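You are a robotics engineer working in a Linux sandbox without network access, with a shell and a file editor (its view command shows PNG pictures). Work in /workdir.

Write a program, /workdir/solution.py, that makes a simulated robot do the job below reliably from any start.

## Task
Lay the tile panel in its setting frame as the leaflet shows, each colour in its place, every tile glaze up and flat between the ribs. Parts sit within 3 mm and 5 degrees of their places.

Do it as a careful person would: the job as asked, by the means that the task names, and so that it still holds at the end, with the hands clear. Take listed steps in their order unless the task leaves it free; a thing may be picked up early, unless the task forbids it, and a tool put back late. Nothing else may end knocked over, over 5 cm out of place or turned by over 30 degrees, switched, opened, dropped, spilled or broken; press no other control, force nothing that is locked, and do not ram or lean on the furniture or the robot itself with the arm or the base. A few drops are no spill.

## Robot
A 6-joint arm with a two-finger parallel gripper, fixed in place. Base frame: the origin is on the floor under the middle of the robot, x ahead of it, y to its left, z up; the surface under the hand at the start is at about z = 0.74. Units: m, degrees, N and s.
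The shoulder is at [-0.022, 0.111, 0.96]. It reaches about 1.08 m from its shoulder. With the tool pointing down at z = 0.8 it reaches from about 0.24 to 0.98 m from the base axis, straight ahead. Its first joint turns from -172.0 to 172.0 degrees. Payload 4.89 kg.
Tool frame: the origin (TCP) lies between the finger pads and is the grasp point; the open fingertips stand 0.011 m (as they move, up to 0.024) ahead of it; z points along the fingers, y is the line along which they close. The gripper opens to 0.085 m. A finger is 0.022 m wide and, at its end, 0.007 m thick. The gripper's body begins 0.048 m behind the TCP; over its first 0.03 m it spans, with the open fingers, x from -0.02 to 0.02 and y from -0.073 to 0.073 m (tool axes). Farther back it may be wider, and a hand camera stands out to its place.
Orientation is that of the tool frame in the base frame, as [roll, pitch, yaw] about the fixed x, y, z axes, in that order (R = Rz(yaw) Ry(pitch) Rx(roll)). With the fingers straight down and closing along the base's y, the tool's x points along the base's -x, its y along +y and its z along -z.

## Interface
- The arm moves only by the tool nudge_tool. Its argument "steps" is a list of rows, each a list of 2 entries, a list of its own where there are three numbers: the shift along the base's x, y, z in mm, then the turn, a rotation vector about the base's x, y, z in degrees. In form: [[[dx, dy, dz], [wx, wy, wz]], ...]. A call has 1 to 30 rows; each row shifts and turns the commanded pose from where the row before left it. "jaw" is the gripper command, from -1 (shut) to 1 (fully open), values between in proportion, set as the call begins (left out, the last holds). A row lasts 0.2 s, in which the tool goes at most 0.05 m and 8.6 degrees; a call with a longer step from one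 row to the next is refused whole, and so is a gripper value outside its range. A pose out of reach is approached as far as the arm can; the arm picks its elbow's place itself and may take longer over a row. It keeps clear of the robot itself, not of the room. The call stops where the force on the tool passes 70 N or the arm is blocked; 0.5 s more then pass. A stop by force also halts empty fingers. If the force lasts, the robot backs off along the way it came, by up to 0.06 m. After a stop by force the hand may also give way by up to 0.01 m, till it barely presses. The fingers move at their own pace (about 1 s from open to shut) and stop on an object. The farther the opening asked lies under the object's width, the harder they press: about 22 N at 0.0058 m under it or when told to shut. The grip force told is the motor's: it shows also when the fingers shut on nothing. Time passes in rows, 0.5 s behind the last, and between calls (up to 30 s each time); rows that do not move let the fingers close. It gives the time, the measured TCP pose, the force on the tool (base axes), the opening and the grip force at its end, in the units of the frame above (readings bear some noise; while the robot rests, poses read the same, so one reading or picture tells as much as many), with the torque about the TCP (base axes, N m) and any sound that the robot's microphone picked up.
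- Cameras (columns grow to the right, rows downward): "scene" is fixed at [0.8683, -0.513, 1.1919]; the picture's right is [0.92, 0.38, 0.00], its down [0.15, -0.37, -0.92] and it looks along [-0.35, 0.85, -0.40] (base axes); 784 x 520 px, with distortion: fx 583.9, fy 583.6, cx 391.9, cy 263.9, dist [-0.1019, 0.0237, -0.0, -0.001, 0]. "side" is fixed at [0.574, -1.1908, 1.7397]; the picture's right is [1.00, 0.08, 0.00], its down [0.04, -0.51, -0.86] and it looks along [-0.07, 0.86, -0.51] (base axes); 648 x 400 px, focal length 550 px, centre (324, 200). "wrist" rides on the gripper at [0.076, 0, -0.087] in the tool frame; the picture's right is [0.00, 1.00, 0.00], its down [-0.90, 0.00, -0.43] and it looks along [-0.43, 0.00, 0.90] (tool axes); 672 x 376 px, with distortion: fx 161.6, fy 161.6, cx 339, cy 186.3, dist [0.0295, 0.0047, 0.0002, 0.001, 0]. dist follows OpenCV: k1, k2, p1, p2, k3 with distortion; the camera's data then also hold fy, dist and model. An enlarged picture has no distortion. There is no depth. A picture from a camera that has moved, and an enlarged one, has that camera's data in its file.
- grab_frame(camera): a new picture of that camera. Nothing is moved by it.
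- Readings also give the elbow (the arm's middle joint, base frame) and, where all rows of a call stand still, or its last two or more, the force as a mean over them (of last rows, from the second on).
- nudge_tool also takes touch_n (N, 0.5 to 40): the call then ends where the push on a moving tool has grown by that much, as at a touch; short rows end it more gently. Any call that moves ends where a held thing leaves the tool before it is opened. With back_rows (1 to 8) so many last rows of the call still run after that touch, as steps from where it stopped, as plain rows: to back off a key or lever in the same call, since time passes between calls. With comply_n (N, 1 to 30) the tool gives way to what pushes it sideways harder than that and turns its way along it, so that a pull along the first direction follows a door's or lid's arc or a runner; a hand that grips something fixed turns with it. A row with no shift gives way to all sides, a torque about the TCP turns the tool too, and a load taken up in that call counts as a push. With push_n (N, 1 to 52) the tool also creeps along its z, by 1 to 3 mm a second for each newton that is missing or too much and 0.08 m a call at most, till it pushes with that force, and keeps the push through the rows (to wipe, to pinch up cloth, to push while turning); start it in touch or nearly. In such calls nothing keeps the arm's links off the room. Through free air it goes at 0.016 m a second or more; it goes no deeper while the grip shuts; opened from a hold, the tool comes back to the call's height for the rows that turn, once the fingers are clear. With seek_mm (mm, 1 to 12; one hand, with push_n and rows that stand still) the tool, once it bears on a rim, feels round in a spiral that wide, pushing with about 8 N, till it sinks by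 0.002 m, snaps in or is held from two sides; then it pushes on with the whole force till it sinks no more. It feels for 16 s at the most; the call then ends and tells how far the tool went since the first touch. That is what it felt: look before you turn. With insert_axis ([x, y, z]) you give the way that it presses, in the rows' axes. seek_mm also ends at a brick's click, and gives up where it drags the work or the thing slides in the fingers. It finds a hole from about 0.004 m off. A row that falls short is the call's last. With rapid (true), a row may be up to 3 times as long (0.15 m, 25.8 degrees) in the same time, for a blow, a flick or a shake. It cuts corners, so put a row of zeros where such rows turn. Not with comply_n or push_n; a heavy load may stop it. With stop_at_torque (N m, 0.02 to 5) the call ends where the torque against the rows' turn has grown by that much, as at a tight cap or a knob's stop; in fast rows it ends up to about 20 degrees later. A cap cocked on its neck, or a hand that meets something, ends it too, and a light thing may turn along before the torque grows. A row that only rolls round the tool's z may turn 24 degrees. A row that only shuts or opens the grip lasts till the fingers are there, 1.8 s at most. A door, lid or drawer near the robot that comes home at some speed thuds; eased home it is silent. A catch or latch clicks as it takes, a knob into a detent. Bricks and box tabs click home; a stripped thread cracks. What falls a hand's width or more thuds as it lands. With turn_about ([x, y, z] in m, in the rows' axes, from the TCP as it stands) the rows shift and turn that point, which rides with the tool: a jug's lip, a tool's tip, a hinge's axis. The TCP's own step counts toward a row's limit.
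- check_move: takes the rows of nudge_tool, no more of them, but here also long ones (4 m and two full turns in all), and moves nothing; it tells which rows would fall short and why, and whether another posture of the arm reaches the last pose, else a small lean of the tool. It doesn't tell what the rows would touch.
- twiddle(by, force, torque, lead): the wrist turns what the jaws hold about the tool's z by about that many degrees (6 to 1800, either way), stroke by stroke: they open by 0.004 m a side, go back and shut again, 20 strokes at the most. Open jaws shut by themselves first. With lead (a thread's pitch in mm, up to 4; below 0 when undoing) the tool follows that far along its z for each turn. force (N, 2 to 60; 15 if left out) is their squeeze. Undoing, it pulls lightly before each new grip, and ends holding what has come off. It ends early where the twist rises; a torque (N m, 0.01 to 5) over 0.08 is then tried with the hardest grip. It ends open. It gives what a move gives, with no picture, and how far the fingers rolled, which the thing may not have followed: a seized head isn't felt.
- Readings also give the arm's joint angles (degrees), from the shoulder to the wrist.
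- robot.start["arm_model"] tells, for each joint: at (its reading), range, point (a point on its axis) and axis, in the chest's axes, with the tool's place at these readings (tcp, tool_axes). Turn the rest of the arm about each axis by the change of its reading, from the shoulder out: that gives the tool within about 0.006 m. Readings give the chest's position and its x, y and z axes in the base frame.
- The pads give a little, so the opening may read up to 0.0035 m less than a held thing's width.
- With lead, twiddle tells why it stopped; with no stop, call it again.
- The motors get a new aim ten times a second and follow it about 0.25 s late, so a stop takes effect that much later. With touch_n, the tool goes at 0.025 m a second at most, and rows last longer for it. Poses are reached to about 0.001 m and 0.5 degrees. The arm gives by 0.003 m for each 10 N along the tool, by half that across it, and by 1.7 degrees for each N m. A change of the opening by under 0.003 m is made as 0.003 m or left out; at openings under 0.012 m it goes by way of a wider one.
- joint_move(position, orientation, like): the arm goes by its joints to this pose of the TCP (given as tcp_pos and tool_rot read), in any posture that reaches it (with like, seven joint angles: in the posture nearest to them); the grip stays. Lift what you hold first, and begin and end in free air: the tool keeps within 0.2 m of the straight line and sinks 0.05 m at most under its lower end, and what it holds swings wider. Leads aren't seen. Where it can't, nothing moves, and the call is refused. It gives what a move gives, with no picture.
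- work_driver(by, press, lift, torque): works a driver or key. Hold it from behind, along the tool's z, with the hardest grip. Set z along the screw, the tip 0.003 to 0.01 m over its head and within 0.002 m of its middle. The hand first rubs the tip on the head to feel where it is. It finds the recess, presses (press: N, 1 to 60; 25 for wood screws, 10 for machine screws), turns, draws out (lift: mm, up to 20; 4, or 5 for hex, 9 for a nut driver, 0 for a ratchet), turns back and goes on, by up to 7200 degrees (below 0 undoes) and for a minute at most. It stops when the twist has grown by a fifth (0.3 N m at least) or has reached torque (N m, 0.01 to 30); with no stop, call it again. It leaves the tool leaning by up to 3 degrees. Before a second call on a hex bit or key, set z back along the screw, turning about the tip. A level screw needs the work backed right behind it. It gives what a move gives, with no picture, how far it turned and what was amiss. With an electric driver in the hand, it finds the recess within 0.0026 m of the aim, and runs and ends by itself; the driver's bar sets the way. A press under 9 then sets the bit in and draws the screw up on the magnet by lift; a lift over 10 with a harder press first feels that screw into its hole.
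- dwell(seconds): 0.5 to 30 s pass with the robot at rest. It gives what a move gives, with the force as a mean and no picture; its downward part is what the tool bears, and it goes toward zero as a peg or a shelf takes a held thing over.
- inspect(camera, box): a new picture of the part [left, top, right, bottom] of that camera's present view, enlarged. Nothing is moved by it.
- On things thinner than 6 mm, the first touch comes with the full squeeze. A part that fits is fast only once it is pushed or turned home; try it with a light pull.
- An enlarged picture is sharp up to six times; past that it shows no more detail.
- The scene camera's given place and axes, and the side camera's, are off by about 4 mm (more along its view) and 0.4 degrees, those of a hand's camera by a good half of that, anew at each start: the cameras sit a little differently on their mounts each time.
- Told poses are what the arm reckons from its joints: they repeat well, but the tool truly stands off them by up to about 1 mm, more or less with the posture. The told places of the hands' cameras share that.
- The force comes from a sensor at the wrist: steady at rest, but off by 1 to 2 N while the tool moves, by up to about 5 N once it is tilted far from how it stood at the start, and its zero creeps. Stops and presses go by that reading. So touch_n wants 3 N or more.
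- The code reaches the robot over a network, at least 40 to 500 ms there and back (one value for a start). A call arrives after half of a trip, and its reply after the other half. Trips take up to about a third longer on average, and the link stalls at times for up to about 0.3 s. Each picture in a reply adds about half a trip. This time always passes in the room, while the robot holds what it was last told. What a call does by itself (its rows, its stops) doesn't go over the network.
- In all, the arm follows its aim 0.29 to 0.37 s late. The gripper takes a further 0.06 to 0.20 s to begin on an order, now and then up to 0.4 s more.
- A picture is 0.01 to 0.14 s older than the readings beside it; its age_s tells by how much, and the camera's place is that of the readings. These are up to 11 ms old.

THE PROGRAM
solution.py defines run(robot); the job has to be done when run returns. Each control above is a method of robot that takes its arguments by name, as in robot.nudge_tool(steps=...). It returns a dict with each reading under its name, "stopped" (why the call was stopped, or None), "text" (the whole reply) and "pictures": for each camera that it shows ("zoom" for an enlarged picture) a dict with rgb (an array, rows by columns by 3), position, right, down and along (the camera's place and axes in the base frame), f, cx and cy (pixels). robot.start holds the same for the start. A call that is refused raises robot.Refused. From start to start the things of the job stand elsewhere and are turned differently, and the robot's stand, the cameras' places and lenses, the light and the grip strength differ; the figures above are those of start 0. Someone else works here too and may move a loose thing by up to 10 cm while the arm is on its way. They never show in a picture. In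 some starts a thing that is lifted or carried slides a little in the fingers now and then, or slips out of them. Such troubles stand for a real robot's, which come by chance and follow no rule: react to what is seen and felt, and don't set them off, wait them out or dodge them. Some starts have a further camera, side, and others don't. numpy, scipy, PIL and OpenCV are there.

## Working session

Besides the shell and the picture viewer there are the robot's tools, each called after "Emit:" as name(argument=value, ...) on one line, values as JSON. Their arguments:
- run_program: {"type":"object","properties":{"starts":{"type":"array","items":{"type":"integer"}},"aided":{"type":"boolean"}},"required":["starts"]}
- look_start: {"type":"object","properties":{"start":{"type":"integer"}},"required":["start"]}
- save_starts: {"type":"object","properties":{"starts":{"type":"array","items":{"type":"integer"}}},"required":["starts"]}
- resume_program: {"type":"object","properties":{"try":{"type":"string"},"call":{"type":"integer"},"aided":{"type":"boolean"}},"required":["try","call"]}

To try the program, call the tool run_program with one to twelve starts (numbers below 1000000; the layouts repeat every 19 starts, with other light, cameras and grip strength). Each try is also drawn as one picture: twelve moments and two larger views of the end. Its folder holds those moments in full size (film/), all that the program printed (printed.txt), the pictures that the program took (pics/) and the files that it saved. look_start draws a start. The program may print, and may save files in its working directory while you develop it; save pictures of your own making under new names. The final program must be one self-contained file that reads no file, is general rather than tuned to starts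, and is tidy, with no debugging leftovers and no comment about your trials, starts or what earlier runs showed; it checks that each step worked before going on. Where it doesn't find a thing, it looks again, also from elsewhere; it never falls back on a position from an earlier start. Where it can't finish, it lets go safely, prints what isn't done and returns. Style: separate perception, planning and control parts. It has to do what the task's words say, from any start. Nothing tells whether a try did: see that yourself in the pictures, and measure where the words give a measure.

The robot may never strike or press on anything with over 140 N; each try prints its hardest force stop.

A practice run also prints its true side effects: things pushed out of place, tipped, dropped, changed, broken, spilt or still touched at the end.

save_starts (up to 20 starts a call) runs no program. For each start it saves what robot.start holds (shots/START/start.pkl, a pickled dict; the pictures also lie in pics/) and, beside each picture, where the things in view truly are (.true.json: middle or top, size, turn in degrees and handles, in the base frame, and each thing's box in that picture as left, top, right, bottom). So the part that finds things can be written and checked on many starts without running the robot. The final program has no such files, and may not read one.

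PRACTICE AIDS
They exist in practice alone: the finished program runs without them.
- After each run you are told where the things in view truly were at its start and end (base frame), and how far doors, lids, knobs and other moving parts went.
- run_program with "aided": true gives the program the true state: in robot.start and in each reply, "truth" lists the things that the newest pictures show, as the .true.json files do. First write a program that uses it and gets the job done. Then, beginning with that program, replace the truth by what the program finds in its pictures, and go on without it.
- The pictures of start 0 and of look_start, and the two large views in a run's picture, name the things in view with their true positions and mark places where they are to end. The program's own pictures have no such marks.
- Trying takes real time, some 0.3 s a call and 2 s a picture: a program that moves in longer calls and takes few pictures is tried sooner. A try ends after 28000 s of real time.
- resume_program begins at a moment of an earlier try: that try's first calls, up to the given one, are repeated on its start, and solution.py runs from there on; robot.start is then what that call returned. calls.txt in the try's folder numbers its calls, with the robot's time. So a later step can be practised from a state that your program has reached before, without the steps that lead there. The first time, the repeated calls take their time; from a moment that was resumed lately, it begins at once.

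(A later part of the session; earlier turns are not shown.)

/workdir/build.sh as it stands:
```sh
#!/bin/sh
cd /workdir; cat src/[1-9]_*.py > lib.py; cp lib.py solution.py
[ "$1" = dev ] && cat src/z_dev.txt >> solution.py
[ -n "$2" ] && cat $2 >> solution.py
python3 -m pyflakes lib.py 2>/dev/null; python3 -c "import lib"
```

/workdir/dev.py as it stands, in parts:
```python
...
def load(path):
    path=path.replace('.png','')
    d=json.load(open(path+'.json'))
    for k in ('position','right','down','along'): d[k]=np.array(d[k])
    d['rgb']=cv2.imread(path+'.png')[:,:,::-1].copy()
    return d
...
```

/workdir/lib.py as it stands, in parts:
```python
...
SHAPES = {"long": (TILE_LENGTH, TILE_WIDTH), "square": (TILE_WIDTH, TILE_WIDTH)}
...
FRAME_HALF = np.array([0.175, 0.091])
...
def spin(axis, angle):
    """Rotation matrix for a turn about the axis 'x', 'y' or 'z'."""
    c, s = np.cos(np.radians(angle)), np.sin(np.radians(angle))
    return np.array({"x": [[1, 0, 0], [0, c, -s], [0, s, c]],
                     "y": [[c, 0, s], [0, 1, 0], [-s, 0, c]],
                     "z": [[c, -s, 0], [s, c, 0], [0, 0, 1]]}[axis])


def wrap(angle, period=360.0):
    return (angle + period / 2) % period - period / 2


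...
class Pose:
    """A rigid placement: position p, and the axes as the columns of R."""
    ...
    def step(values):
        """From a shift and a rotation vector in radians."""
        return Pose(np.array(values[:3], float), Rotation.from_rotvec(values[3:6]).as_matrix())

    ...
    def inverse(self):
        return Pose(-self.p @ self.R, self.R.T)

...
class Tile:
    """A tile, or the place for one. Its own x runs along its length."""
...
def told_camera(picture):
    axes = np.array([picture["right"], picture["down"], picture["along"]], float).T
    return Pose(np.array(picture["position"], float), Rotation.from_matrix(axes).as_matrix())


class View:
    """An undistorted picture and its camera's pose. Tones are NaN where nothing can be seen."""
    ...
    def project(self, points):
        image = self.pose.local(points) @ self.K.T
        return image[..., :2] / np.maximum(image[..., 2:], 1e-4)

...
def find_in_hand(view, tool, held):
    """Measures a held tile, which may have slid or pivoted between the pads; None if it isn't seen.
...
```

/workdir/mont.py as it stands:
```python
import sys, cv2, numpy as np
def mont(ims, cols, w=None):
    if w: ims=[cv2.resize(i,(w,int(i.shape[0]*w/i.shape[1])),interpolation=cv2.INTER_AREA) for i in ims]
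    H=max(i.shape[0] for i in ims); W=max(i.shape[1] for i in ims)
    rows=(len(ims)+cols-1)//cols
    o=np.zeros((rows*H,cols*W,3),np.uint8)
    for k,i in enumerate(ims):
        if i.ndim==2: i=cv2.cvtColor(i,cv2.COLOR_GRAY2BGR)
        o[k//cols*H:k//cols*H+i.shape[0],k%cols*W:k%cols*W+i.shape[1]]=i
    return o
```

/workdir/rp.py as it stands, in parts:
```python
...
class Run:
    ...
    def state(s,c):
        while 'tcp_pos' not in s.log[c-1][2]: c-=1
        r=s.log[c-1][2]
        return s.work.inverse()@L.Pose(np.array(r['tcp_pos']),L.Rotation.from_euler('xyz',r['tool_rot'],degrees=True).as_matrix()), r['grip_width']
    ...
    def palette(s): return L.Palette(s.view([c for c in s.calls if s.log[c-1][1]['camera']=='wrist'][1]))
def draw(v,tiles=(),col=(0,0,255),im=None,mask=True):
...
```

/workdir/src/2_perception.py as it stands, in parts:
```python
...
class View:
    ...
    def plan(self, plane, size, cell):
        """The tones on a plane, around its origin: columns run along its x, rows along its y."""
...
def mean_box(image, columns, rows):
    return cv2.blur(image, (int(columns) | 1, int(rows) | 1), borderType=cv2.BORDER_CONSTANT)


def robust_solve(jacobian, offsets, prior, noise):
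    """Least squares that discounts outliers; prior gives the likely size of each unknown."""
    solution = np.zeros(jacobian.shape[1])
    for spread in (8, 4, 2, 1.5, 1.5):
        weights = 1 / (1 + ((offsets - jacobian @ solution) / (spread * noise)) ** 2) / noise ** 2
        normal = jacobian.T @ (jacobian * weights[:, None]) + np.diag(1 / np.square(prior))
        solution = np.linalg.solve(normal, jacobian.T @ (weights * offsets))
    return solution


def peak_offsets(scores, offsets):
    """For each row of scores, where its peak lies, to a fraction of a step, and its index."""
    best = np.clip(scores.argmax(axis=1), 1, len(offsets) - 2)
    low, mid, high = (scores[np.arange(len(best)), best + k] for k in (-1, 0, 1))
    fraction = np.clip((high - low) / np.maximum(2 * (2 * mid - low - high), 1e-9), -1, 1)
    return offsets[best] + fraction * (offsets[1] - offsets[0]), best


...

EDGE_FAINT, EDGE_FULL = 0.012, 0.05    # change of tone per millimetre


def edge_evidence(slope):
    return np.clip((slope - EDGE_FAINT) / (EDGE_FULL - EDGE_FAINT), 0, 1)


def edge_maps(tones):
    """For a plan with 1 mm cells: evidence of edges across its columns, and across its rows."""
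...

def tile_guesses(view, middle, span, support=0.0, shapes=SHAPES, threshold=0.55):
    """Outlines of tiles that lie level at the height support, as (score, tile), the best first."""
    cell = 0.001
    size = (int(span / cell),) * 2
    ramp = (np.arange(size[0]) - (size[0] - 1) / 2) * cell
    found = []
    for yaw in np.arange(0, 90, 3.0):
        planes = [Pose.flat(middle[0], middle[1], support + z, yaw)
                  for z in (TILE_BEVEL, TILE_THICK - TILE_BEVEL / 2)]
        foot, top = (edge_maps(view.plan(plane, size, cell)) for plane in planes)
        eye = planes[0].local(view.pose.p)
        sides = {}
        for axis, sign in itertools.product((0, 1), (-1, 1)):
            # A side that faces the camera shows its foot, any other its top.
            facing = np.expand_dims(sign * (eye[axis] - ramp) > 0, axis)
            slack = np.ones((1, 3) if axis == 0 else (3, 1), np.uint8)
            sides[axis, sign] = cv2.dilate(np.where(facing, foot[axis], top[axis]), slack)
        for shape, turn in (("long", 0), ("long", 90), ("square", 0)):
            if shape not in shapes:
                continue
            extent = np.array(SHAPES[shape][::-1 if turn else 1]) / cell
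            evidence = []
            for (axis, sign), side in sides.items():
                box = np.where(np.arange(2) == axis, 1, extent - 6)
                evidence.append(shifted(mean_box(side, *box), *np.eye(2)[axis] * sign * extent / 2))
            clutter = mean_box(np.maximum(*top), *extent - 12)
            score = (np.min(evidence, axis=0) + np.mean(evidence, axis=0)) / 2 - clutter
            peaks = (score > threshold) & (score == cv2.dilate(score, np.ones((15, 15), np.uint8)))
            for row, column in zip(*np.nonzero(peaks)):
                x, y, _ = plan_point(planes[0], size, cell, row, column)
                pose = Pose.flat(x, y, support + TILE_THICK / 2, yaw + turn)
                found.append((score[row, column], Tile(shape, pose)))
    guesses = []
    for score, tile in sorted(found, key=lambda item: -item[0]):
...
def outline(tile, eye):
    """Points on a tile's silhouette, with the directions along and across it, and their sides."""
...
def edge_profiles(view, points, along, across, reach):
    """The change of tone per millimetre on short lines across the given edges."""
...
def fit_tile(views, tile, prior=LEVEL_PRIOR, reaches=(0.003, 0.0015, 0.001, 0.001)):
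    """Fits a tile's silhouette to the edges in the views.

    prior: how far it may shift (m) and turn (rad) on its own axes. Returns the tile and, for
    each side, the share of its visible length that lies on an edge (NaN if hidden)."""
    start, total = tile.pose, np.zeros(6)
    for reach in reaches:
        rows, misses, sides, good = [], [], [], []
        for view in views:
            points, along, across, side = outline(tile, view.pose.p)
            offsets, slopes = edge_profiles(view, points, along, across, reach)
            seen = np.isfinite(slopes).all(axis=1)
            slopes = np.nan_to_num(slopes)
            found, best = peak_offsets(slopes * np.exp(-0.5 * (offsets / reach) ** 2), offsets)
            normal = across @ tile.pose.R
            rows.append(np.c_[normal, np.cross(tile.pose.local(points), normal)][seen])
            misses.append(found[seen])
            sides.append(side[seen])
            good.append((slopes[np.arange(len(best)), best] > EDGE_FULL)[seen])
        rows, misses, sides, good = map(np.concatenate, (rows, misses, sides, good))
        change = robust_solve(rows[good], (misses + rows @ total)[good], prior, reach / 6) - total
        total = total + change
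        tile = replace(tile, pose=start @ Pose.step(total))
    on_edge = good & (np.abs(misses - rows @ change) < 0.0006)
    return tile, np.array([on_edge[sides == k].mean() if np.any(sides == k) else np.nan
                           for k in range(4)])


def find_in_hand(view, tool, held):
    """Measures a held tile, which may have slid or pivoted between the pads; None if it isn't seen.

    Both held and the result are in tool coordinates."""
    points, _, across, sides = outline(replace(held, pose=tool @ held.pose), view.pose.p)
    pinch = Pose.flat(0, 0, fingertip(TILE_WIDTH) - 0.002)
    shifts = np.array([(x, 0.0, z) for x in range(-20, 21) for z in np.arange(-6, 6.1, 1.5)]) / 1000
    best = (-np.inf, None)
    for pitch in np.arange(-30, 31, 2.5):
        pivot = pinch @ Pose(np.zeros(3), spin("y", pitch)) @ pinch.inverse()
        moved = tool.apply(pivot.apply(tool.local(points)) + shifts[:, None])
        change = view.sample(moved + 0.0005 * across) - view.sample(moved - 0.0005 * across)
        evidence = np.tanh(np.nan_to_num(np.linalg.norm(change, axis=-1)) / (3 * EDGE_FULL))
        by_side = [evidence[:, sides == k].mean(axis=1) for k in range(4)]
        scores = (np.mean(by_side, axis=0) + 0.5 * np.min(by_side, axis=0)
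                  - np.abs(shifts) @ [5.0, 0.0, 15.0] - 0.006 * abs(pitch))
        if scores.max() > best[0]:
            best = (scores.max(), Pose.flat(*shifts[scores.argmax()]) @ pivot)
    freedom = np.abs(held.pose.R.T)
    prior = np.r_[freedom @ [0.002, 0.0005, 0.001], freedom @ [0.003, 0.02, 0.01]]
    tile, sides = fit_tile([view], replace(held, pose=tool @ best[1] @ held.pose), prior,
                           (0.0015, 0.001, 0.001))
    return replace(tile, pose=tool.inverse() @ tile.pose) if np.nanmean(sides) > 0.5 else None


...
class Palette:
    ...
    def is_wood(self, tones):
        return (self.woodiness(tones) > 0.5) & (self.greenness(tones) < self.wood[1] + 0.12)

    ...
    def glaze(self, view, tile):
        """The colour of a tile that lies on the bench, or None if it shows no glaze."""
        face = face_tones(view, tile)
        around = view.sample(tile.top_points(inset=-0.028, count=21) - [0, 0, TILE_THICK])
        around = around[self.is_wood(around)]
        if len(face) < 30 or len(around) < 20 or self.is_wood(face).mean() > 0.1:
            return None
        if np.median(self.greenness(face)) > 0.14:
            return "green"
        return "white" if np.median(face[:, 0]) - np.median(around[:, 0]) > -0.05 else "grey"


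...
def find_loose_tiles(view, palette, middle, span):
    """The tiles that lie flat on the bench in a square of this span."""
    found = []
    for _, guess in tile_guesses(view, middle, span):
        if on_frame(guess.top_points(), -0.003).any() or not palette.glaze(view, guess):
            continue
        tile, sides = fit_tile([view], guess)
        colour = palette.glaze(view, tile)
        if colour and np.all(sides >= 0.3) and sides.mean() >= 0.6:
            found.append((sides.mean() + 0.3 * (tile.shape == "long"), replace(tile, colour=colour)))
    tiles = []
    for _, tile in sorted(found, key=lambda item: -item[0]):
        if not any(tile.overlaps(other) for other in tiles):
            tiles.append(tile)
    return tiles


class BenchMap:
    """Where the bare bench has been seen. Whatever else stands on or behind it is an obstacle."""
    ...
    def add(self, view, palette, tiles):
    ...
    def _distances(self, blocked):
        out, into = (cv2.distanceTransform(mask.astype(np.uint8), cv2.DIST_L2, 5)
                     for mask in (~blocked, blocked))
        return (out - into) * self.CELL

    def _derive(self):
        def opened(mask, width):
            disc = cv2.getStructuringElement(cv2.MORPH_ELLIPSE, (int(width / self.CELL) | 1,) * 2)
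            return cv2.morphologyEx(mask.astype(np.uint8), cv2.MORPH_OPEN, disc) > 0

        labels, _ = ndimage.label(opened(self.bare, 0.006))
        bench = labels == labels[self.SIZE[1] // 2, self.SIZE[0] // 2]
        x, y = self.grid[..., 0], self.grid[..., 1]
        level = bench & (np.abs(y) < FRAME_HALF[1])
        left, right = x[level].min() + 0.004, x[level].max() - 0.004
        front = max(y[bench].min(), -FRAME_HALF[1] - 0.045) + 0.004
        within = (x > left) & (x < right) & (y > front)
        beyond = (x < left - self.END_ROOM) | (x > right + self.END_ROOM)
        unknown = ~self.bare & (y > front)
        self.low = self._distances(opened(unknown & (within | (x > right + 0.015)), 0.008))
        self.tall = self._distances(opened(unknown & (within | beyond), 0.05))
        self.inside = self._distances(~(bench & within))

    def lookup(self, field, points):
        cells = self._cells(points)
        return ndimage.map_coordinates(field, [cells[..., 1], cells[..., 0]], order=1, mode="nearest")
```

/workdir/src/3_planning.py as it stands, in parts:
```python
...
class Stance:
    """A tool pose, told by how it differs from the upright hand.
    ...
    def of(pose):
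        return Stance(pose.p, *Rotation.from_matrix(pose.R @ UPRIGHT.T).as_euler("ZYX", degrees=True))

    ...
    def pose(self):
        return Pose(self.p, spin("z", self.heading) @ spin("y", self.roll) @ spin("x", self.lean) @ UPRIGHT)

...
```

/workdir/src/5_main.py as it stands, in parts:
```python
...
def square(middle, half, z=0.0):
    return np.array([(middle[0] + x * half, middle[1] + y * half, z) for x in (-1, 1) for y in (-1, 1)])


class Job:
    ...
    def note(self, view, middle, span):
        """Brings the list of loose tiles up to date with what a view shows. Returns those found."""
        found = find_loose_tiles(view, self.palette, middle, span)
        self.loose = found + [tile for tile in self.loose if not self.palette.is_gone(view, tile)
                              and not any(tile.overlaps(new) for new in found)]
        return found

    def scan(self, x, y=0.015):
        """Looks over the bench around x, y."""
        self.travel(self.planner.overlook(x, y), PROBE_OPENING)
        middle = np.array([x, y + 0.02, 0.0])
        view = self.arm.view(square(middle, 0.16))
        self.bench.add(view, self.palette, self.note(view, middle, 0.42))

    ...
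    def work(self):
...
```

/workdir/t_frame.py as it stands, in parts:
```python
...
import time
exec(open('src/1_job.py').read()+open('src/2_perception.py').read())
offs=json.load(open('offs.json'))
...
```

```bash
cd /workdir; python3 - <<'EOF'
p='src/2_perception.py'; s=open(p).read()
s=s.replace('''EDGE_FAINT, EDGE_FULL = 0.012, 0.05    # change of tone per millimetre


def edge_evidence(slope):
    return np.clip((slope - EDGE_FAINT) / (EDGE_FULL - EDGE_FAINT), 0, 1)
''','''EDGE_FAINT, EDGE_CLEAR = 0.01, 0.04    # change of tone per millimetre


def edge_evidence(slope):
    """From 0 for no edge toward 1 for a very strong one."""
    excess = np.maximum(slope - EDGE_FAINT, 0)
    return excess / (excess + EDGE_CLEAR)
''')
s=s.replace("def tile_guesses(view, middle, span, support=0.0, shapes=SHAPES, threshold=0.55):","def tile_guesses(view, palette, middle, span, support=0.0, shapes=SHAPES, threshold=0.25):")
s=s.replace('''        foot, top = (edge_maps(view.plan(plane, size, cell)) for plane in planes)
''','''        plans = [view.plan(plane, size, cell) for plane in planes]
        foot, top = map(edge_maps, plans)
        wood = palette.is_wood(plans[1]).astype(np.float32)
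''')
s=s.replace("clutter = mean_box(np.maximum(*top), *extent - 12)","clutter = mean_box(np.maximum(*top), *extent - 12) + 2 * mean_box(wood, *extent - 4)")
s=s.replace("tile_guesses(view, middle, span):","tile_guesses(view, palette, middle, span):")
s=s.replace("evidence = np.tanh(np.nan_to_num(np.linalg.norm(change, axis=-1)) / (3 * EDGE_FULL))","evidence = edge_evidence(np.nan_to_num(np.linalg.norm(change, axis=-1)) / 2)")
s=s.replace("EDGE_FULL","EDGE_CLEAR")
s=s.replace("def robust_solve(jacobian, offsets, prior, noise):\n    \"\"\"Least squares that discounts outliers; prior gives the likely size of each unknown.\"\"\"",
"def robust_solve(jacobian, offsets, prior, noise):\n    \"\"\"Least squares that discounts outliers, given the likely size of each unknown and each error.\"\"\"")
old=s[s.index("    start, total = tile.pose, np.zeros(6)"):s.index("def find_in_hand")]
new='''    start, total = tile.pose, np.zeros(6)
    for reach in reaches:
        parts = []
        for view in views:
            points, along, across, side = outline(tile, view.pose.p)
            offsets, slopes = edge_profiles(view, points, along, across, reach)
            seen = np.isfinite(slopes).all(axis=1)
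            slopes = np.nan_to_num(slopes)
            found, best = peak_offsets(slopes * np.exp(-0.5 * (offsets / reach) ** 2), offsets)
            local, normal = tile.pose.local(points), across @ tile.pose.R
            # A tile's foot is blurred by its shadow and its own side, so it counts for less.
            doubt = np.where(local[:, 2] < 0, 2.0, 1.0)
            pixel = np.linalg.norm(points - view.pose.p, axis=1) / view.K[0, 0]
            parts.append([column[seen] for column in (
                np.c_[normal, np.cross(local, normal)], found, side, doubt, pixel,
                slopes[np.arange(len(best)), best] > EDGE_CLEAR)])
        rows, misses, sides, doubt, pixel, good = map(np.concatenate, zip(*parts))
        change = robust_solve(rows[good], (misses + rows @ total)[good], prior, doubt[good] * reach / 6) - total
        total = total + change
        tile = replace(tile, pose=start @ Pose.step(total))
    on_edge = good & (np.abs(misses - rows @ change) < doubt * np.clip(pixel, 0.0005, 0.0008))
    return tile, np.array([on_edge[sides == k].mean() if np.any(sides == k) else np.nan
                           for k in range(4)])


'''
s=s.replace(old,new)
s=s.replace("- np.median(around[:, 0]) > -0.05","- np.median(around[:, 0]) > 0.2")
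old=s[s.index("        x, y = self.grid[..., 0]"):s.index("    def lookup")]
new='''        x, y = self.grid[..., 0], self.grid[..., 1]
        band, gaps = np.abs(y[:, 0]) < FRAME_HALF[1], np.where(bench, np.nan, x)
        left = np.median(np.nanmax(np.where(x < 0, gaps, np.nan)[band], axis=1)) + 0.006
        right = np.percentile(np.nanmin(np.where(x > 0, gaps, np.nan)[band], axis=1), 10) - 0.006
        front = max(y[bench].min(), -FRAME_HALF[1] - 0.045) + 0.004
        within = (x > left) & (x < right) & (y > front)
        beyond = (x < left - self.END_ROOM) | (x > right + self.END_ROOM)
        unknown = ~bench & (y > front)
        self.low = self._distances(opened(unknown & (within | (x > right + 0.015)), 0.008))
        self.tall = self._distances(opened(~opened(bench, 0.02) & (y > front) & (within | beyond), 0.05))
        self.inside = self._distances(~(bench & within))

'''
s=s.replace(old,new)
open(p,'w').write(s)
p='src/5_main.py'; s=open(p).read()
s=s.replace('''        middle = np.array([x, y + 0.02, 0.0])
        view = self.arm.view(square(middle, 0.16))
        self.bench.add(view, self.palette, self.note(view, middle, 0.42))''','''        middle = np.array([x, y + 0.05, 0.0])
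        self.note(self.arm.view(square(middle, 0.2)), middle, 0.44)''')
s=s.replace('''        return found

    def scan''','''        self.bench.add(view, self.palette, found)
        return found

    def scan''')
open(p,'w').write(s)
EOF
./build.sh dev; cat > t_survey.py <<'EOF'
from rp import *
import sys,time
maps=[]
for st in (0,5,6,13):
    r=Run(8,st); pal=r.palette()
    b=L.BenchMap(); b.add(r.view(r.calls[3]),pal,[])
    for c,x in zip(r.calls[-4:],(-.26,-.38,.26,.38)):
        v=r.view(c); t0=time.time(); f=L.find_loose_tiles(v,pal,np.array([x,.035,0]),.42); b.add(v,pal,f)
        print(st,len(f),f'{time.time()-t0:.1f}s',' '.join(f"{t.colour[2]}{t.pose.p[0]*1e3:.1f},{t.pose.p[1]*1e3:.1f},{L.wrap(t.pose.yaw,90):.1f}" for t in sorted(f,key=lambda t:(round(t.pose.p[1]/.09+.6),t.pose.p[0]))))
    m=np.stack([b.bare*120+(b.inside>0)*100,(b.low>0)*200,(b.tall<0)*200],-1).astype('u1')[::-1]
    maps.append(m[60:330])
cv2.imwrite('v/b.jpg',mont(maps,2))
EOF
python3 t_survey.py
```

```text
0 10 0.9s i-424.1,-55.1,-0.0 e-358.1,-54.9,-0.1 e-292.0,-55.1,-0.3 i-225.9,-55.0,-0.0 e-357.8,55.0,-0.0 e-291.8,55.0,-0.3 e-233.9,43.8,-7.0 e-394.7,144.8,0.3 i-329.7,144.5,-0.1 i-264.7,145.2,-0.0
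0 10 0.9s i-424.2,-54.9,-0.1 e-358.0,-55.0,-0.1 e-292.1,-54.8,-0.0 i-226.3,-55.0,-0.1 e-357.9,54.9,-0.0 e-291.9,55.3,-0.1 e-234.9,44.0,-6.8 e-394.3,145.2,-0.5 i-329.8,144.7,0.2 i-265.0,144.4,-0.5
0 9 0.9s e226.5,-54.8,-0.1 e357.6,-54.0,0.2 e423.5,-54.7,-0.0 e226.3,54.6,-0.1 e292.1,54.4,0.1 i357.7,55.1,-0.1 i265.3,144.4,-0.1 e329.6,144.1,0.1 e410.3,139.0,0.2
0 9 0.9s e226.6,-55.1,-0.1 e358.4,-55.1,0.1 e423.8,-55.3,-0.0 e226.8,54.3,-0.2 e292.5,54.2,-0.0 i358.2,54.7,-0.0 i265.6,144.0,-0.1 e330.4,143.6,-0.1 e411.2,138.8,-0.2
5 10 0.9s i-423.9,-55.3,-0.0 e-358.1,-55.4,0.1 e-292.1,-55.2,-0.3 i-225.9,-55.2,-0.0 e-357.8,54.2,-0.0 e-292.0,54.2,-0.3 e-226.3,54.2,0.2 e-394.6,143.9,-0.0 i-325.9,132.6,-8.9 i-264.9,144.8,0.2
5 10 1.0s i-424.1,-55.1,-0.0 e-357.8,-55.2,-0.1 e-291.9,-55.2,0.0 i-226.0,-55.1,0.0 e-357.6,54.7,-0.1 e-291.9,54.5,-0.1 e-227.1,54.4,0.3 e-394.4,144.0,0.1 i-325.9,132.6,-8.7 i-264.9,144.9,0.3
5 9 0.9s e226.1,-55.1,-0.0 e357.2,-54.4,0.3 e423.4,-55.3,-0.1 e226.3,54.1,-0.1 e291.9,54.2,0.1 i357.6,54.3,-0.1 i265.0,144.2,0.7 e329.1,143.1,0.0 e394.0,143.7,0.1
5 9 0.9s e226.6,-55.2,-0.0 e358.2,-55.1,0.0 e423.6,-54.8,0.1 e226.8,54.1,-0.1 e292.4,54.2,-0.1 i358.0,54.2,0.0 i265.4,144.4,0.2 e330.3,143.1,-0.2 e395.0,143.2,-0.3
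6 10 1.0s i-423.9,-55.0,0.2 e-358.0,-54.7,0.1 e-291.9,-54.6,-0.4 i-225.8,-54.5,0.0 e-358.0,55.7,0.1 e-292.0,55.3,-0.1 e-226.4,55.3,0.2 e-395.2,145.1,-0.4 i-330.4,146.3,0.4 i-265.1,145.9,-0.1
6 10 0.9s i-424.1,-54.9,-0.1 e-357.8,-54.7,0.0 e-292.0,-54.6,0.1 i-226.3,-54.6,-0.1 e-357.8,55.1,-0.1 e-291.9,55.1,-0.0 e-227.3,55.0,0.0 e-394.9,145.5,0.3 i-329.7,145.4,0.1 i-264.6,145.2,0.2
6 9 0.9s e226.2,-55.0,0.1 e356.9,-54.3,0.4 e422.8,-54.8,-0.2 e226.2,53.9,-0.0 e291.7,54.6,0.0 i357.4,54.6,-0.2 i264.8,143.9,-1.1 e328.8,143.6,-0.1 e412.7,162.2,-35.8
6 9 0.8s e227.0,-55.3,0.1 e358.3,-55.1,0.1 e423.5,-55.0,0.1 e226.9,54.0,0.0 e292.4,53.9,0.0 i357.9,54.7,0.0 i265.1,143.7,0.2 e330.2,143.3,-0.0 e413.5,162.6,-37.7
13 10 1.0s i-423.2,-55.3,0.0 e-357.4,-55.2,-0.1 e-291.5,-55.3,-0.5 i-226.0,-55.3,-0.1 e-357.3,54.7,-0.1 e-291.6,54.7,-0.0 e-226.0,69.3,3.1 e-394.2,143.8,0.1 i-329.4,143.9,-0.2 i-264.7,143.8,-0.6
13 10 0.9s i-424.0,-55.4,-0.1 e-358.2,-55.2,0.1 e-292.4,-55.2,-0.0 i-226.6,-55.3,-0.1 e-357.9,54.6,-0.2 e-292.2,54.7,-0.0 e-227.0,69.4,3.1 e-394.5,144.0,-0.4 i-329.9,144.0,-0.2 i-265.2,143.9,0.2
13 9 0.9s e226.5,-54.7,-0.1 e357.5,-53.7,0.2 e423.4,-54.5,-0.1 e226.2,55.1,-0.0 e292.1,55.1,-0.1 i357.8,55.3,-0.0 i265.3,144.2,0.1 e337.7,134.6,-14.6 e394.5,144.4,-0.1
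13 9 0.9s e227.2,-54.7,0.1 e358.7,-54.6,-0.0 e424.0,-54.7,-0.1 e227.2,54.4,-0.0 e292.9,54.5,0.2 i358.6,55.2,0.1 i265.9,144.8,0.1 e338.5,134.5,-13.9 e395.8,144.7,0.1
```

View /workdir/v/b.jpg

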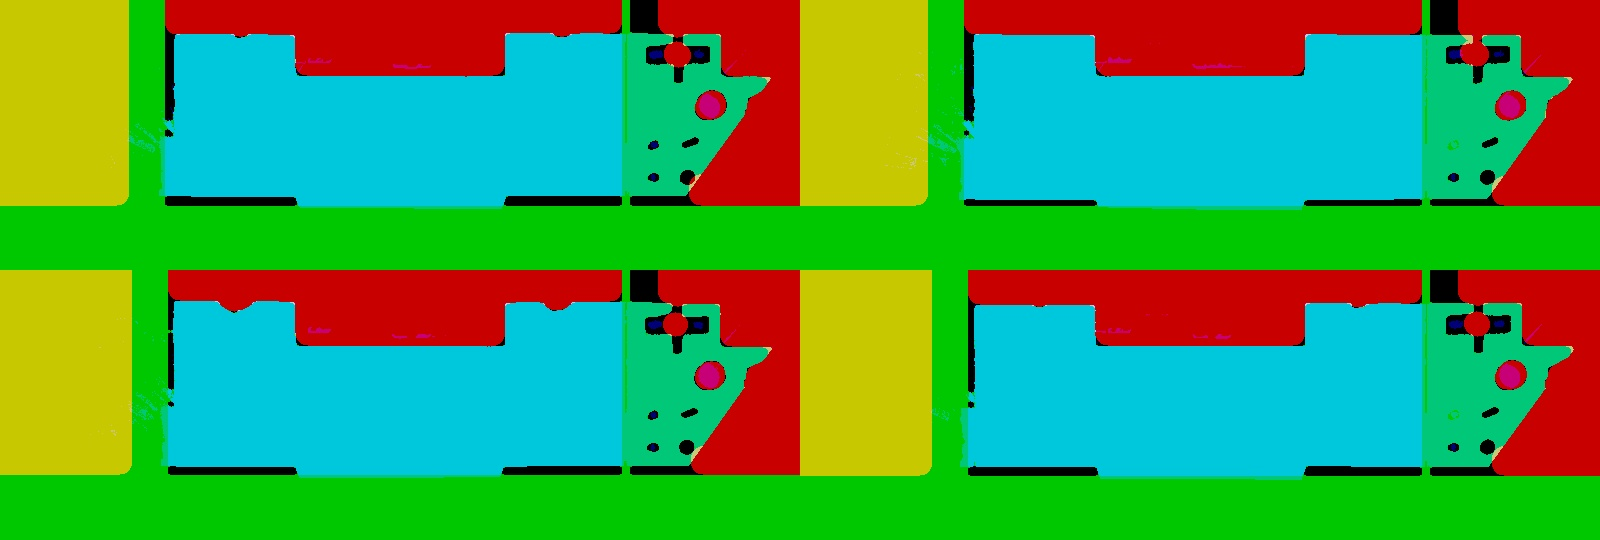

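```bash
cd /workdir; sed -i 's/left = np.median(np.nanmax(np.where(x < 0, gaps, np.nan)\[band\], axis=1)) + 0.006/left = np.percentile(np.nanmax(np.where(x < 0, gaps, np.nan)[band], axis=1), 90) + 0.006/' src/2_perception.py; ./build.sh dev
```

```text
(no output)
```

Emit:
run_program(starts=[0])

```text
start 0: the program ran to its end; ended at 110 s after 65 calls; force stops 0; side effects: panel tile12 is still touched; picture: runs/009_start0/film.png
truly, at the start (base frame, m): green long tile middle [0.365, 0.549, 0.754], turned -142.0 degrees; grey long tile middle [0.254, 0.52, 0.754], turned 45.0 degrees; white square tile middle [0.368, 0.688, 0.754], turned 45.0 degrees; green long tile middle [0.713, 0.06, 0.754], turned 45.0 degrees; grey long tile middle [0.76, 0.014, 0.754], turned 45.0 degrees; white square tile middle [0.789, 0.267, 0.754], turned 45.0 degrees; green long tile middle [0.207, 0.566, 0.754], turned 45.0 degrees; grey square tile middle [0.889, 0.161, 0.754], turned 136.0 degrees; white long tile middle [0.16, 0.613, 0.754], turned 45.0 degrees; green long tile middle [0.62, 0.154, 0.754], turned 45.0 degrees; grey long tile middle [0.745, 0.185, 0.754], turned 45.0 degrees; white long tile middle [0.791, 0.138, 0.754], turned 45.0 degrees; grey long tile middle [0.332, 0.598, 0.754], turned 45.0 degrees; white long tile middle [0.3, 0.473, 0.754], turned 45.0 degrees; green square tile middle [0.835, 0.221, 0.754], turned 45.0 degrees; grey long tile middle [0.285, 0.644, 0.754], turned 45.0 degrees
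truly, at the end (base frame, m): green long tile middle [0.365, 0.549, 0.754], turned -142.0 degrees; grey long tile middle [0.254, 0.52, 0.754], turned 45.0 degrees; white square tile middle [0.441, 0.501, 0.759], turned 45.0 degrees; green long tile middle [0.713, 0.06, 0.754], turned 45.0 degrees; grey long tile middle [0.76, 0.014, 0.754], turned 45.0 degrees; white square tile middle [0.789, 0.267, 0.754], turned 45.0 degrees; green long tile middle [0.207, 0.566, 0.754], turned 45.0 degrees; grey square tile middle [0.889, 0.161, 0.754], turned 136.0 degrees; white long tile middle [0.16, 0.613, 0.754], turned 45.0 degrees; green long tile middle [0.62, 0.154, 0.754], turned 45.0 degrees; grey long tile middle [0.745, 0.185, 0.754], turned 45.0 degrees; white long tile middle [0.791, 0.138, 0.754], turned 45.0 degrees; grey long tile middle [0.398, 0.459, 0.761], turned 45.0 degrees; white long tile middle [0.3, 0.473, 0.754], turned 45.0 degrees; green square tile middle [0.835, 0.222, 0.754], turned 45.0 degrees; grey long tile middle [0.285, 0.644, 0.754], turned 45.0 degrees
Not done: not seated
laid 1 calls 65 clock 109.8 real 94 cpu 12
```

```bash
cd /workdir; tail -n +30 runs/009_start0/log.txt | cut -c1-220; python3 - <<'EOF'
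from rp import *
r=Run(9)
cv2.imwrite('v/a.jpg',mont([draw(r.view(c)) for c in r.calls[-4:]],2))
for i in range(50,65):
    n,k,x=r.log[i]
    if n=='nudge_tool':
        t,w=r.state(i+1); s=L.Stance.of(t); print(i+1,len(k['steps']),{a:b for a,b in k.items() if a!='steps'},s.p*1e3,s.angles,w,x['wrist_force'])
EOF
```

```text
  28 == fill (<white square -147.0,63.0,10.5 y90.0>)
  28 choose  -> (<white square -329.8,144.8,5.5 y0.4> G[-329.8,135.8,29.1 h0.4] w38 o48 c0.8) 
  30 look_again  -> <white square -329.9,144.7,5.5 y-0.0> 
  33 land ([-329.9,144.7,29.1 h-0.0] 0.0007) -> 0.0004 [-330.1,145.1,28.9 h0.1]
  34 pinch  -> True at [-330.0,145.1,29.0 h0.1] w38.4 f22 held <white square 0.3,0.0,23.5 y-89.9 p-0.3 r-179.9>
  37 measure_held  -> True at [-148.4,63.6,52.6 h0.1] w38.4 f22 held <white square -0.9,0.5,26.3 y-89.7 p-0.3 r-177.6>
  39 land ([-146.6,63.1,42.1 h0.3 r-0.3 l-2.4]) -> 0.0004 [-147.0,63.1,41.9 h0.1 r-0.4 l-2.4]
  44 STOP stopped in row 9: the force on the tool changed by as much as was aske at [-147.1,63.0,40.7 h0.1] goal [-147.0,63.0,36.4 h0.1] F[-0.3, -0.2, 1.2] w18.4
  44 press  -> 0.0003 
  44 == fill (<grey long -147.0,0.0,10.5 y90.0>)
  44 choose  -> (<grey long -291.9,54.5,5.5 y90.0> G[-291.9,54.5,29.1 h-0.0] w38 o48 c0.0) 
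  47 look_again  -> <grey long -292.2,54.3,5.5 y90.0> 
  49 land ([-292.2,54.3,29.1 h-0.0] 0.0007) -> 0.0004 [-292.1,53.9,29.3 h0.1]
  50 pinch  -> True at [-292.1,54.0,29.7 h0.1] w38.4 f21 held <grey long -0.4,0.0,24.2 y-179.9 p0.2 r-179.8>
  53 measure_held  -> True at [-147.0,0.1,52.7 h0.1] w38.4 f22 held <grey long 4.3,1.1,24.5 y179.5 p8.1 r-179.8>
  55 STOP stopped in row 3: the force on the tool changed by as much as was aske at [-145.8,7.8,49.9 h-0.4 r-0.1 l-7.8] goal [-145.9,7.7,39.5 h-0.5 r-0.2 l-8.1] F[-0.3, 0.0, 0.7] w38.4
  60 land ([-145.9,7.7,39.5 h-0.5 r-0.2 l-8.1]) -> 0.0004 [-146.0,7.3,39.3 h-0.3 r-0.4 l-8.4]
  61 STOP stopped in row 4: the force on the tool changed by as much as was aske at [-145.8,7.2,37.4 h-0.2 r-0.4 l-8.2] goal [-145.9,7.7,34.5 h-0.5 r-0.2 l-8.1] F[-3.4, -2.2, 1.3] w38.4
  65 STOP stopped in row 7: the force on the tool changed by as much as was aske at [-147.3,0.5,43.1 h-0.7] goal [-147.0,0.0,36.4 h-0.7] F[-0.3, -0.2, 0.4] w17.7
  65 press  -> 0.0027 
51 2 {} [-292.124   53.835   52.532] [ 0.089 -0.142 -0.385] 0.0384 [-0.3, 0.1, -0.9]
52 7 {} [-146.965    0.136   52.66 ] [ 0.089 -0.142 -0.385] 0.0384 [-0.1, 0.3, -0.5]
54 2 {} [-145.621    7.983   52.034] [-0.385 -0.142 -7.786] 0.0384 [-0.6, -0.3, -0.5]
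55 4 {'touch_n': 4.0} [-145.765    7.835   49.934] [-0.385 -0.142 -7.786] 0.0384 [-0.3, 0.0, 0.7]
56 4 {} [-146.055    6.397   42.739] [-0.356 -0.34  -7.986] 0.0384 [-3.2, -4.4, 6.8]
57 4 {} [-146.766    6.949   38.538] [-0.654 -0.341 -8.386] 0.0384 [-2.8, -3.3, 1.1]
58 4 {} [-146.2      7.091   38.537] [-0.437 -0.439 -8.586] 0.0384 [-2.9, -3.6, 0.3]
59 4 {} [-146.2      7.091   38.737] [-0.482 -0.142 -8.486] 0.0384 [-3.5, -3.1, -0.3]
60 4 {} [-145.987    7.305   39.336] [-0.339 -0.438 -8.386] 0.0384 [-3.5, -3.4, -0.5]
61 4 {'touch_n': 4.0} [-145.777    7.229   37.436] [-0.241 -0.438 -8.186] 0.0384 [-3.4, -2.2, 1.3]
62 5 {'jaw': 0.04470588235294093} [-145.707    7.158   37.436] [-0.241 -0.438 -8.186] 0.0449 [0.0, 0.0, 0.1]
63 3 {} [-145.694    8.893   49.231] [-0.712  0.055 -7.986] 0.0449 [-0.4, 0.2, -0.4]
64 4 {'jaw': -0.5764705882352942} [-147.178    0.913   52.258] [-0.711  0.255  0.214] 0.0177 [0.1, 0.1, 0.1]
65 8 {'touch_n': 4.0} [-147.258    0.53    43.059] [-0.711  0.255  0.214] 0.0177 [-0.3, -0.2, 0.4]
```

View /workdir/v/a.jpg

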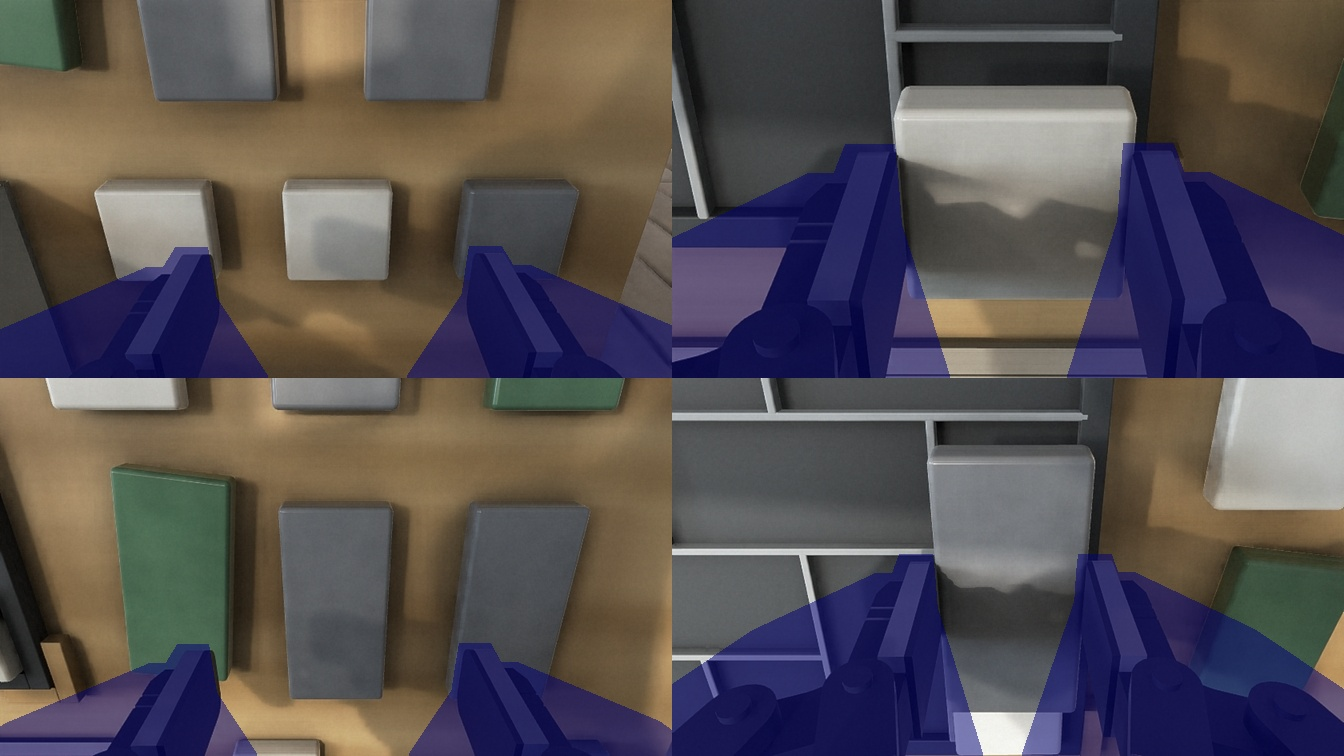

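```bash
cd /workdir; cat > t3.py <<'EOF'
from rp import *
from dataclasses import replace
r=Run(9); ims=[]
for c,shape,p,yaw in ((37,'square',(.0003,0,.0235),90),(53,'long',(-.0004,0,.0242),180)):
    v=r.view(c,False); tool,w=r.state(c)
    held=L.Tile(shape,L.Pose(np.array(p),L.spin('z',yaw)@L.spin('x',180)),'grey')
    f=L.find_in_hand(v,tool,held)
    im=draw(v,[replace(held,pose=tool@held.pose)],(0,255,0)); im=draw(v,[replace(f,pose=tool@f.pose)],im=im)
    ims.append(cv2.resize(im[:,180:500],None,fx=2.5,fy=2.5,interpolation=cv2.INTER_CUBIC))
    t=replace(held,pose=tool@held.pose)
    pts,al,ac,sd=L.outline(t,v.pose.p); off,sl=L.edge_profiles(v,pts,al,ac,.003)
    for k in range(4):
        m=np.nanmedian(sl[sd==k],0); i=[j for j in range(1,len(m)-1) if m[j]>m[j-1] and m[j]>=m[j+1] and m[j]>.03]
        print(shape,k,[(round(off[j]*1e3,2),round(float(m[j]),2)) for j in i], (off[sl[sd==k].argmax(1)]*1e3).round(1))
cv2.imwrite('v/a.jpg',mont(ims,2))
EOF
python3 t3.py | sed 's/np.float64//g'
```

```text
square 0 [((-2.1), 0.37), ((-1.05), 0.67), ((0.15), 0.18), ((0.9), 0.11), ((2.85), 0.11)] [-0.8 -1.2 -1.2 -0.8]
square 1 [((-2.4), 0.04), ((-1.95), 0.03), ((-0.15), 0.62), ((0.75), 0.69), ((1.35), 0.1), ((1.95), 0.19), ((2.25), 0.19)] [ 1.6  0.6 -0.   0.9]
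square 2 [((-3.15), 0.07), ((-2.7), 0.07), ((-0.6), 0.43)] [-0.8 -0.6 -0.6 -0.6]
square 3 [((-3.45), 0.19), ((0.3), 1.68), ((2.85), 0.03)] [0.3 0.3 0.3 0.3]
long 0 [((-3.3), 0.32), ((-0.45), 0.85), ((0.3), 0.06), ((1.5), 0.06), ((3.3), 0.07)] [-0.5 -0.6 -0.6 -0.5]
long 1 [((-3.15), 0.05), ((0.15), 0.78)] [-0.   0.1  0.1  0.1]
long 2 [((-2.4), 0.14), ((-1.35), 0.68), ((0.15), 0.03)] [-1.2 -1.2 -1.2 -1.2 -1.5 -1.5 -1.1 -1.2 -1.2 -1.2]
long 3 [((0.45), 0.3), ((1.65), 0.78), ((2.55), 0.03), ((3.45), 0.13)] [1.5 1.5 1.5 0.6 1.3 1.3 1.  1.6 1.6 1.6]
```

View /workdir/v/a.jpg

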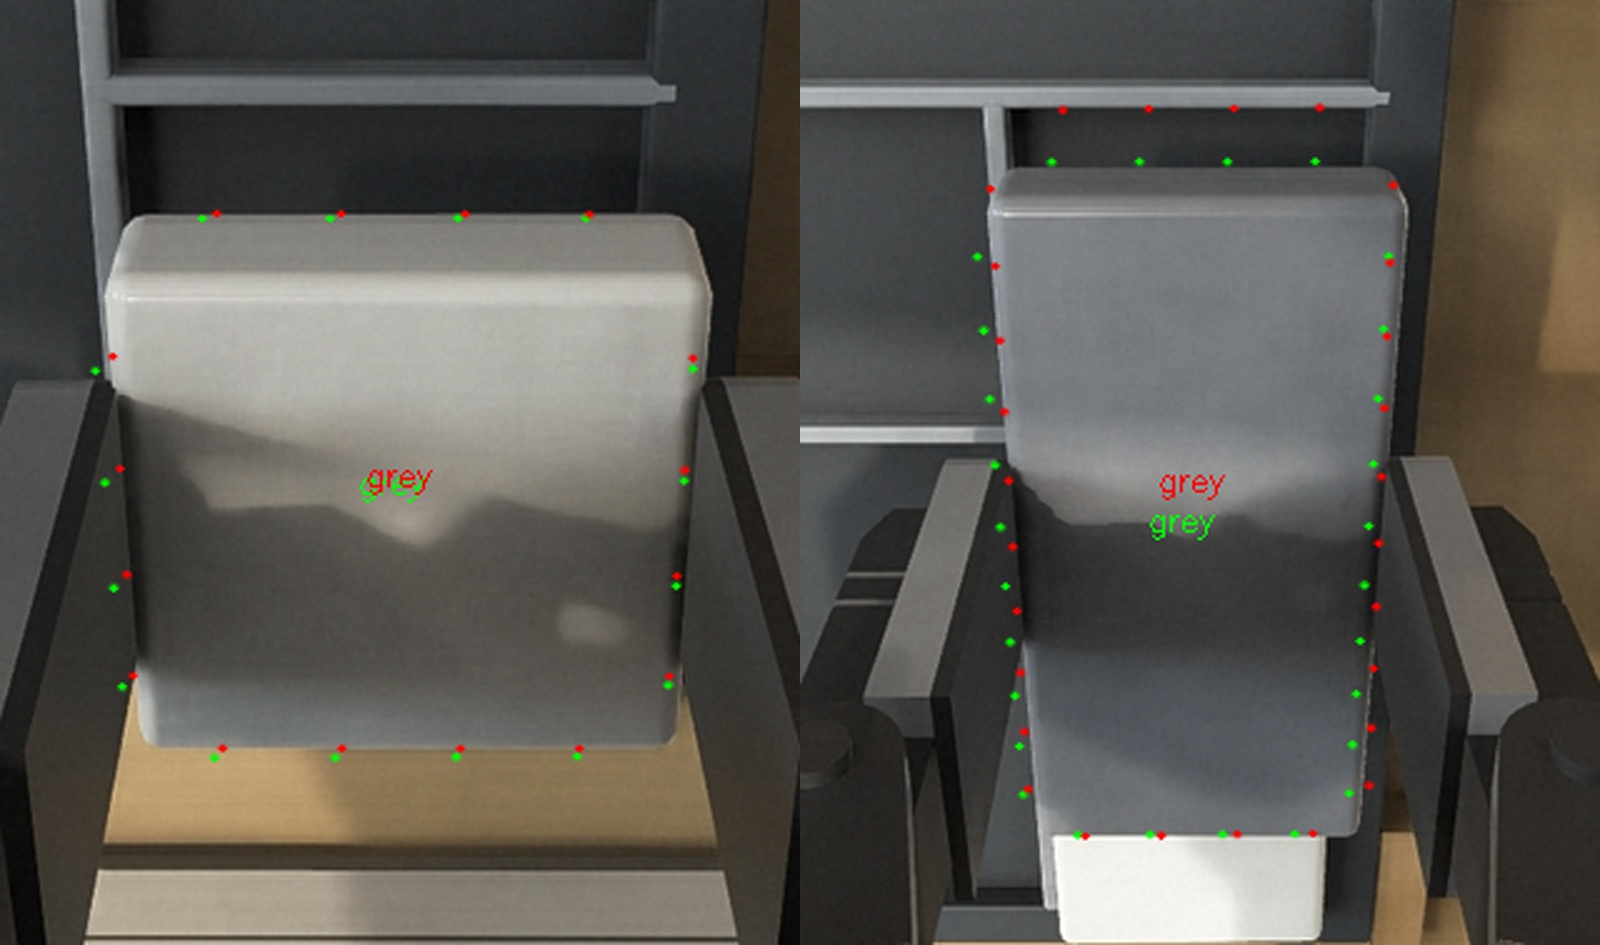

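```bash
cd /workdir; cat > t4.py <<'EOF'
from rp import *
import dev
r=Run(9); ims=[]
def rectv(pic,cam_in_tool,z):
    # plan of tool plane z, x -10..30, y -35..35
    y,x=np.meshgrid(np.arange(-.035,.035,.0001),np.arange(.022,-.004,-.0001))
    v=L.View(pic,cam_in_tool); p=v.project(np.stack([x,y,x*0+z],-1)).astype('f4')
    im=cv2.remap(pic['rgb'][:,:,::-1].copy(),p[...,0],p[...,1],cv2.INTER_LINEAR)
    for yy in (-.019,0,.019): im[::4,int(round((yy+.035)/.0001))]=(0,0,255)
    im[110,::4]=(0,0,255)
    return im
for c in (37,53,30,47):
    pic=r.pic(c); tool,w=r.state(c); ct=tool.inverse()@r.work.inverse()@L.told_camera(pic)
    print(c,w,ct.p*1e3,ct.R[:,2],pic['cx'],pic['f'])
    if c in (37,53): ims.append(rectv(pic,ct@r.mount,.0195))
ct0=ct
for n in ('010','020','032','041'):
    pic=dev.load(f'runs/006_start0/pics/{n}_zoom.png'); ims.append(rectv(pic,ct0@r.mount,.0205))
print(r.mount.p*1e3,L.Rotation.from_matrix(r.mount.R).as_rotvec(degrees=True))
cv2.imwrite('v/a.jpg',mont(ims,2))
EOF
python3 t4.py
```

```text
37 0.0384 [ 76.2056   0.8033 -86.3742] [-0.4309  0.0002  0.9024] 343.0 747.4
53 0.0384 [ 76.172    1.3156 -86.4398] [-0.4325  0.0002  0.9016] 339.0 479.8
30 0.0699 [ 75.9865   1.0617 -86.1973] [-0.4315 -0.0003  0.9021] 343.0 444.6
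47 0.0699 [ 76.1622   1.175  -86.2718] [-0.4311  0.0007  0.9023] 338.9 426.6
[-0.4806 -0.6493  3.4723] [0.0109 0.2814 0.1834]
```

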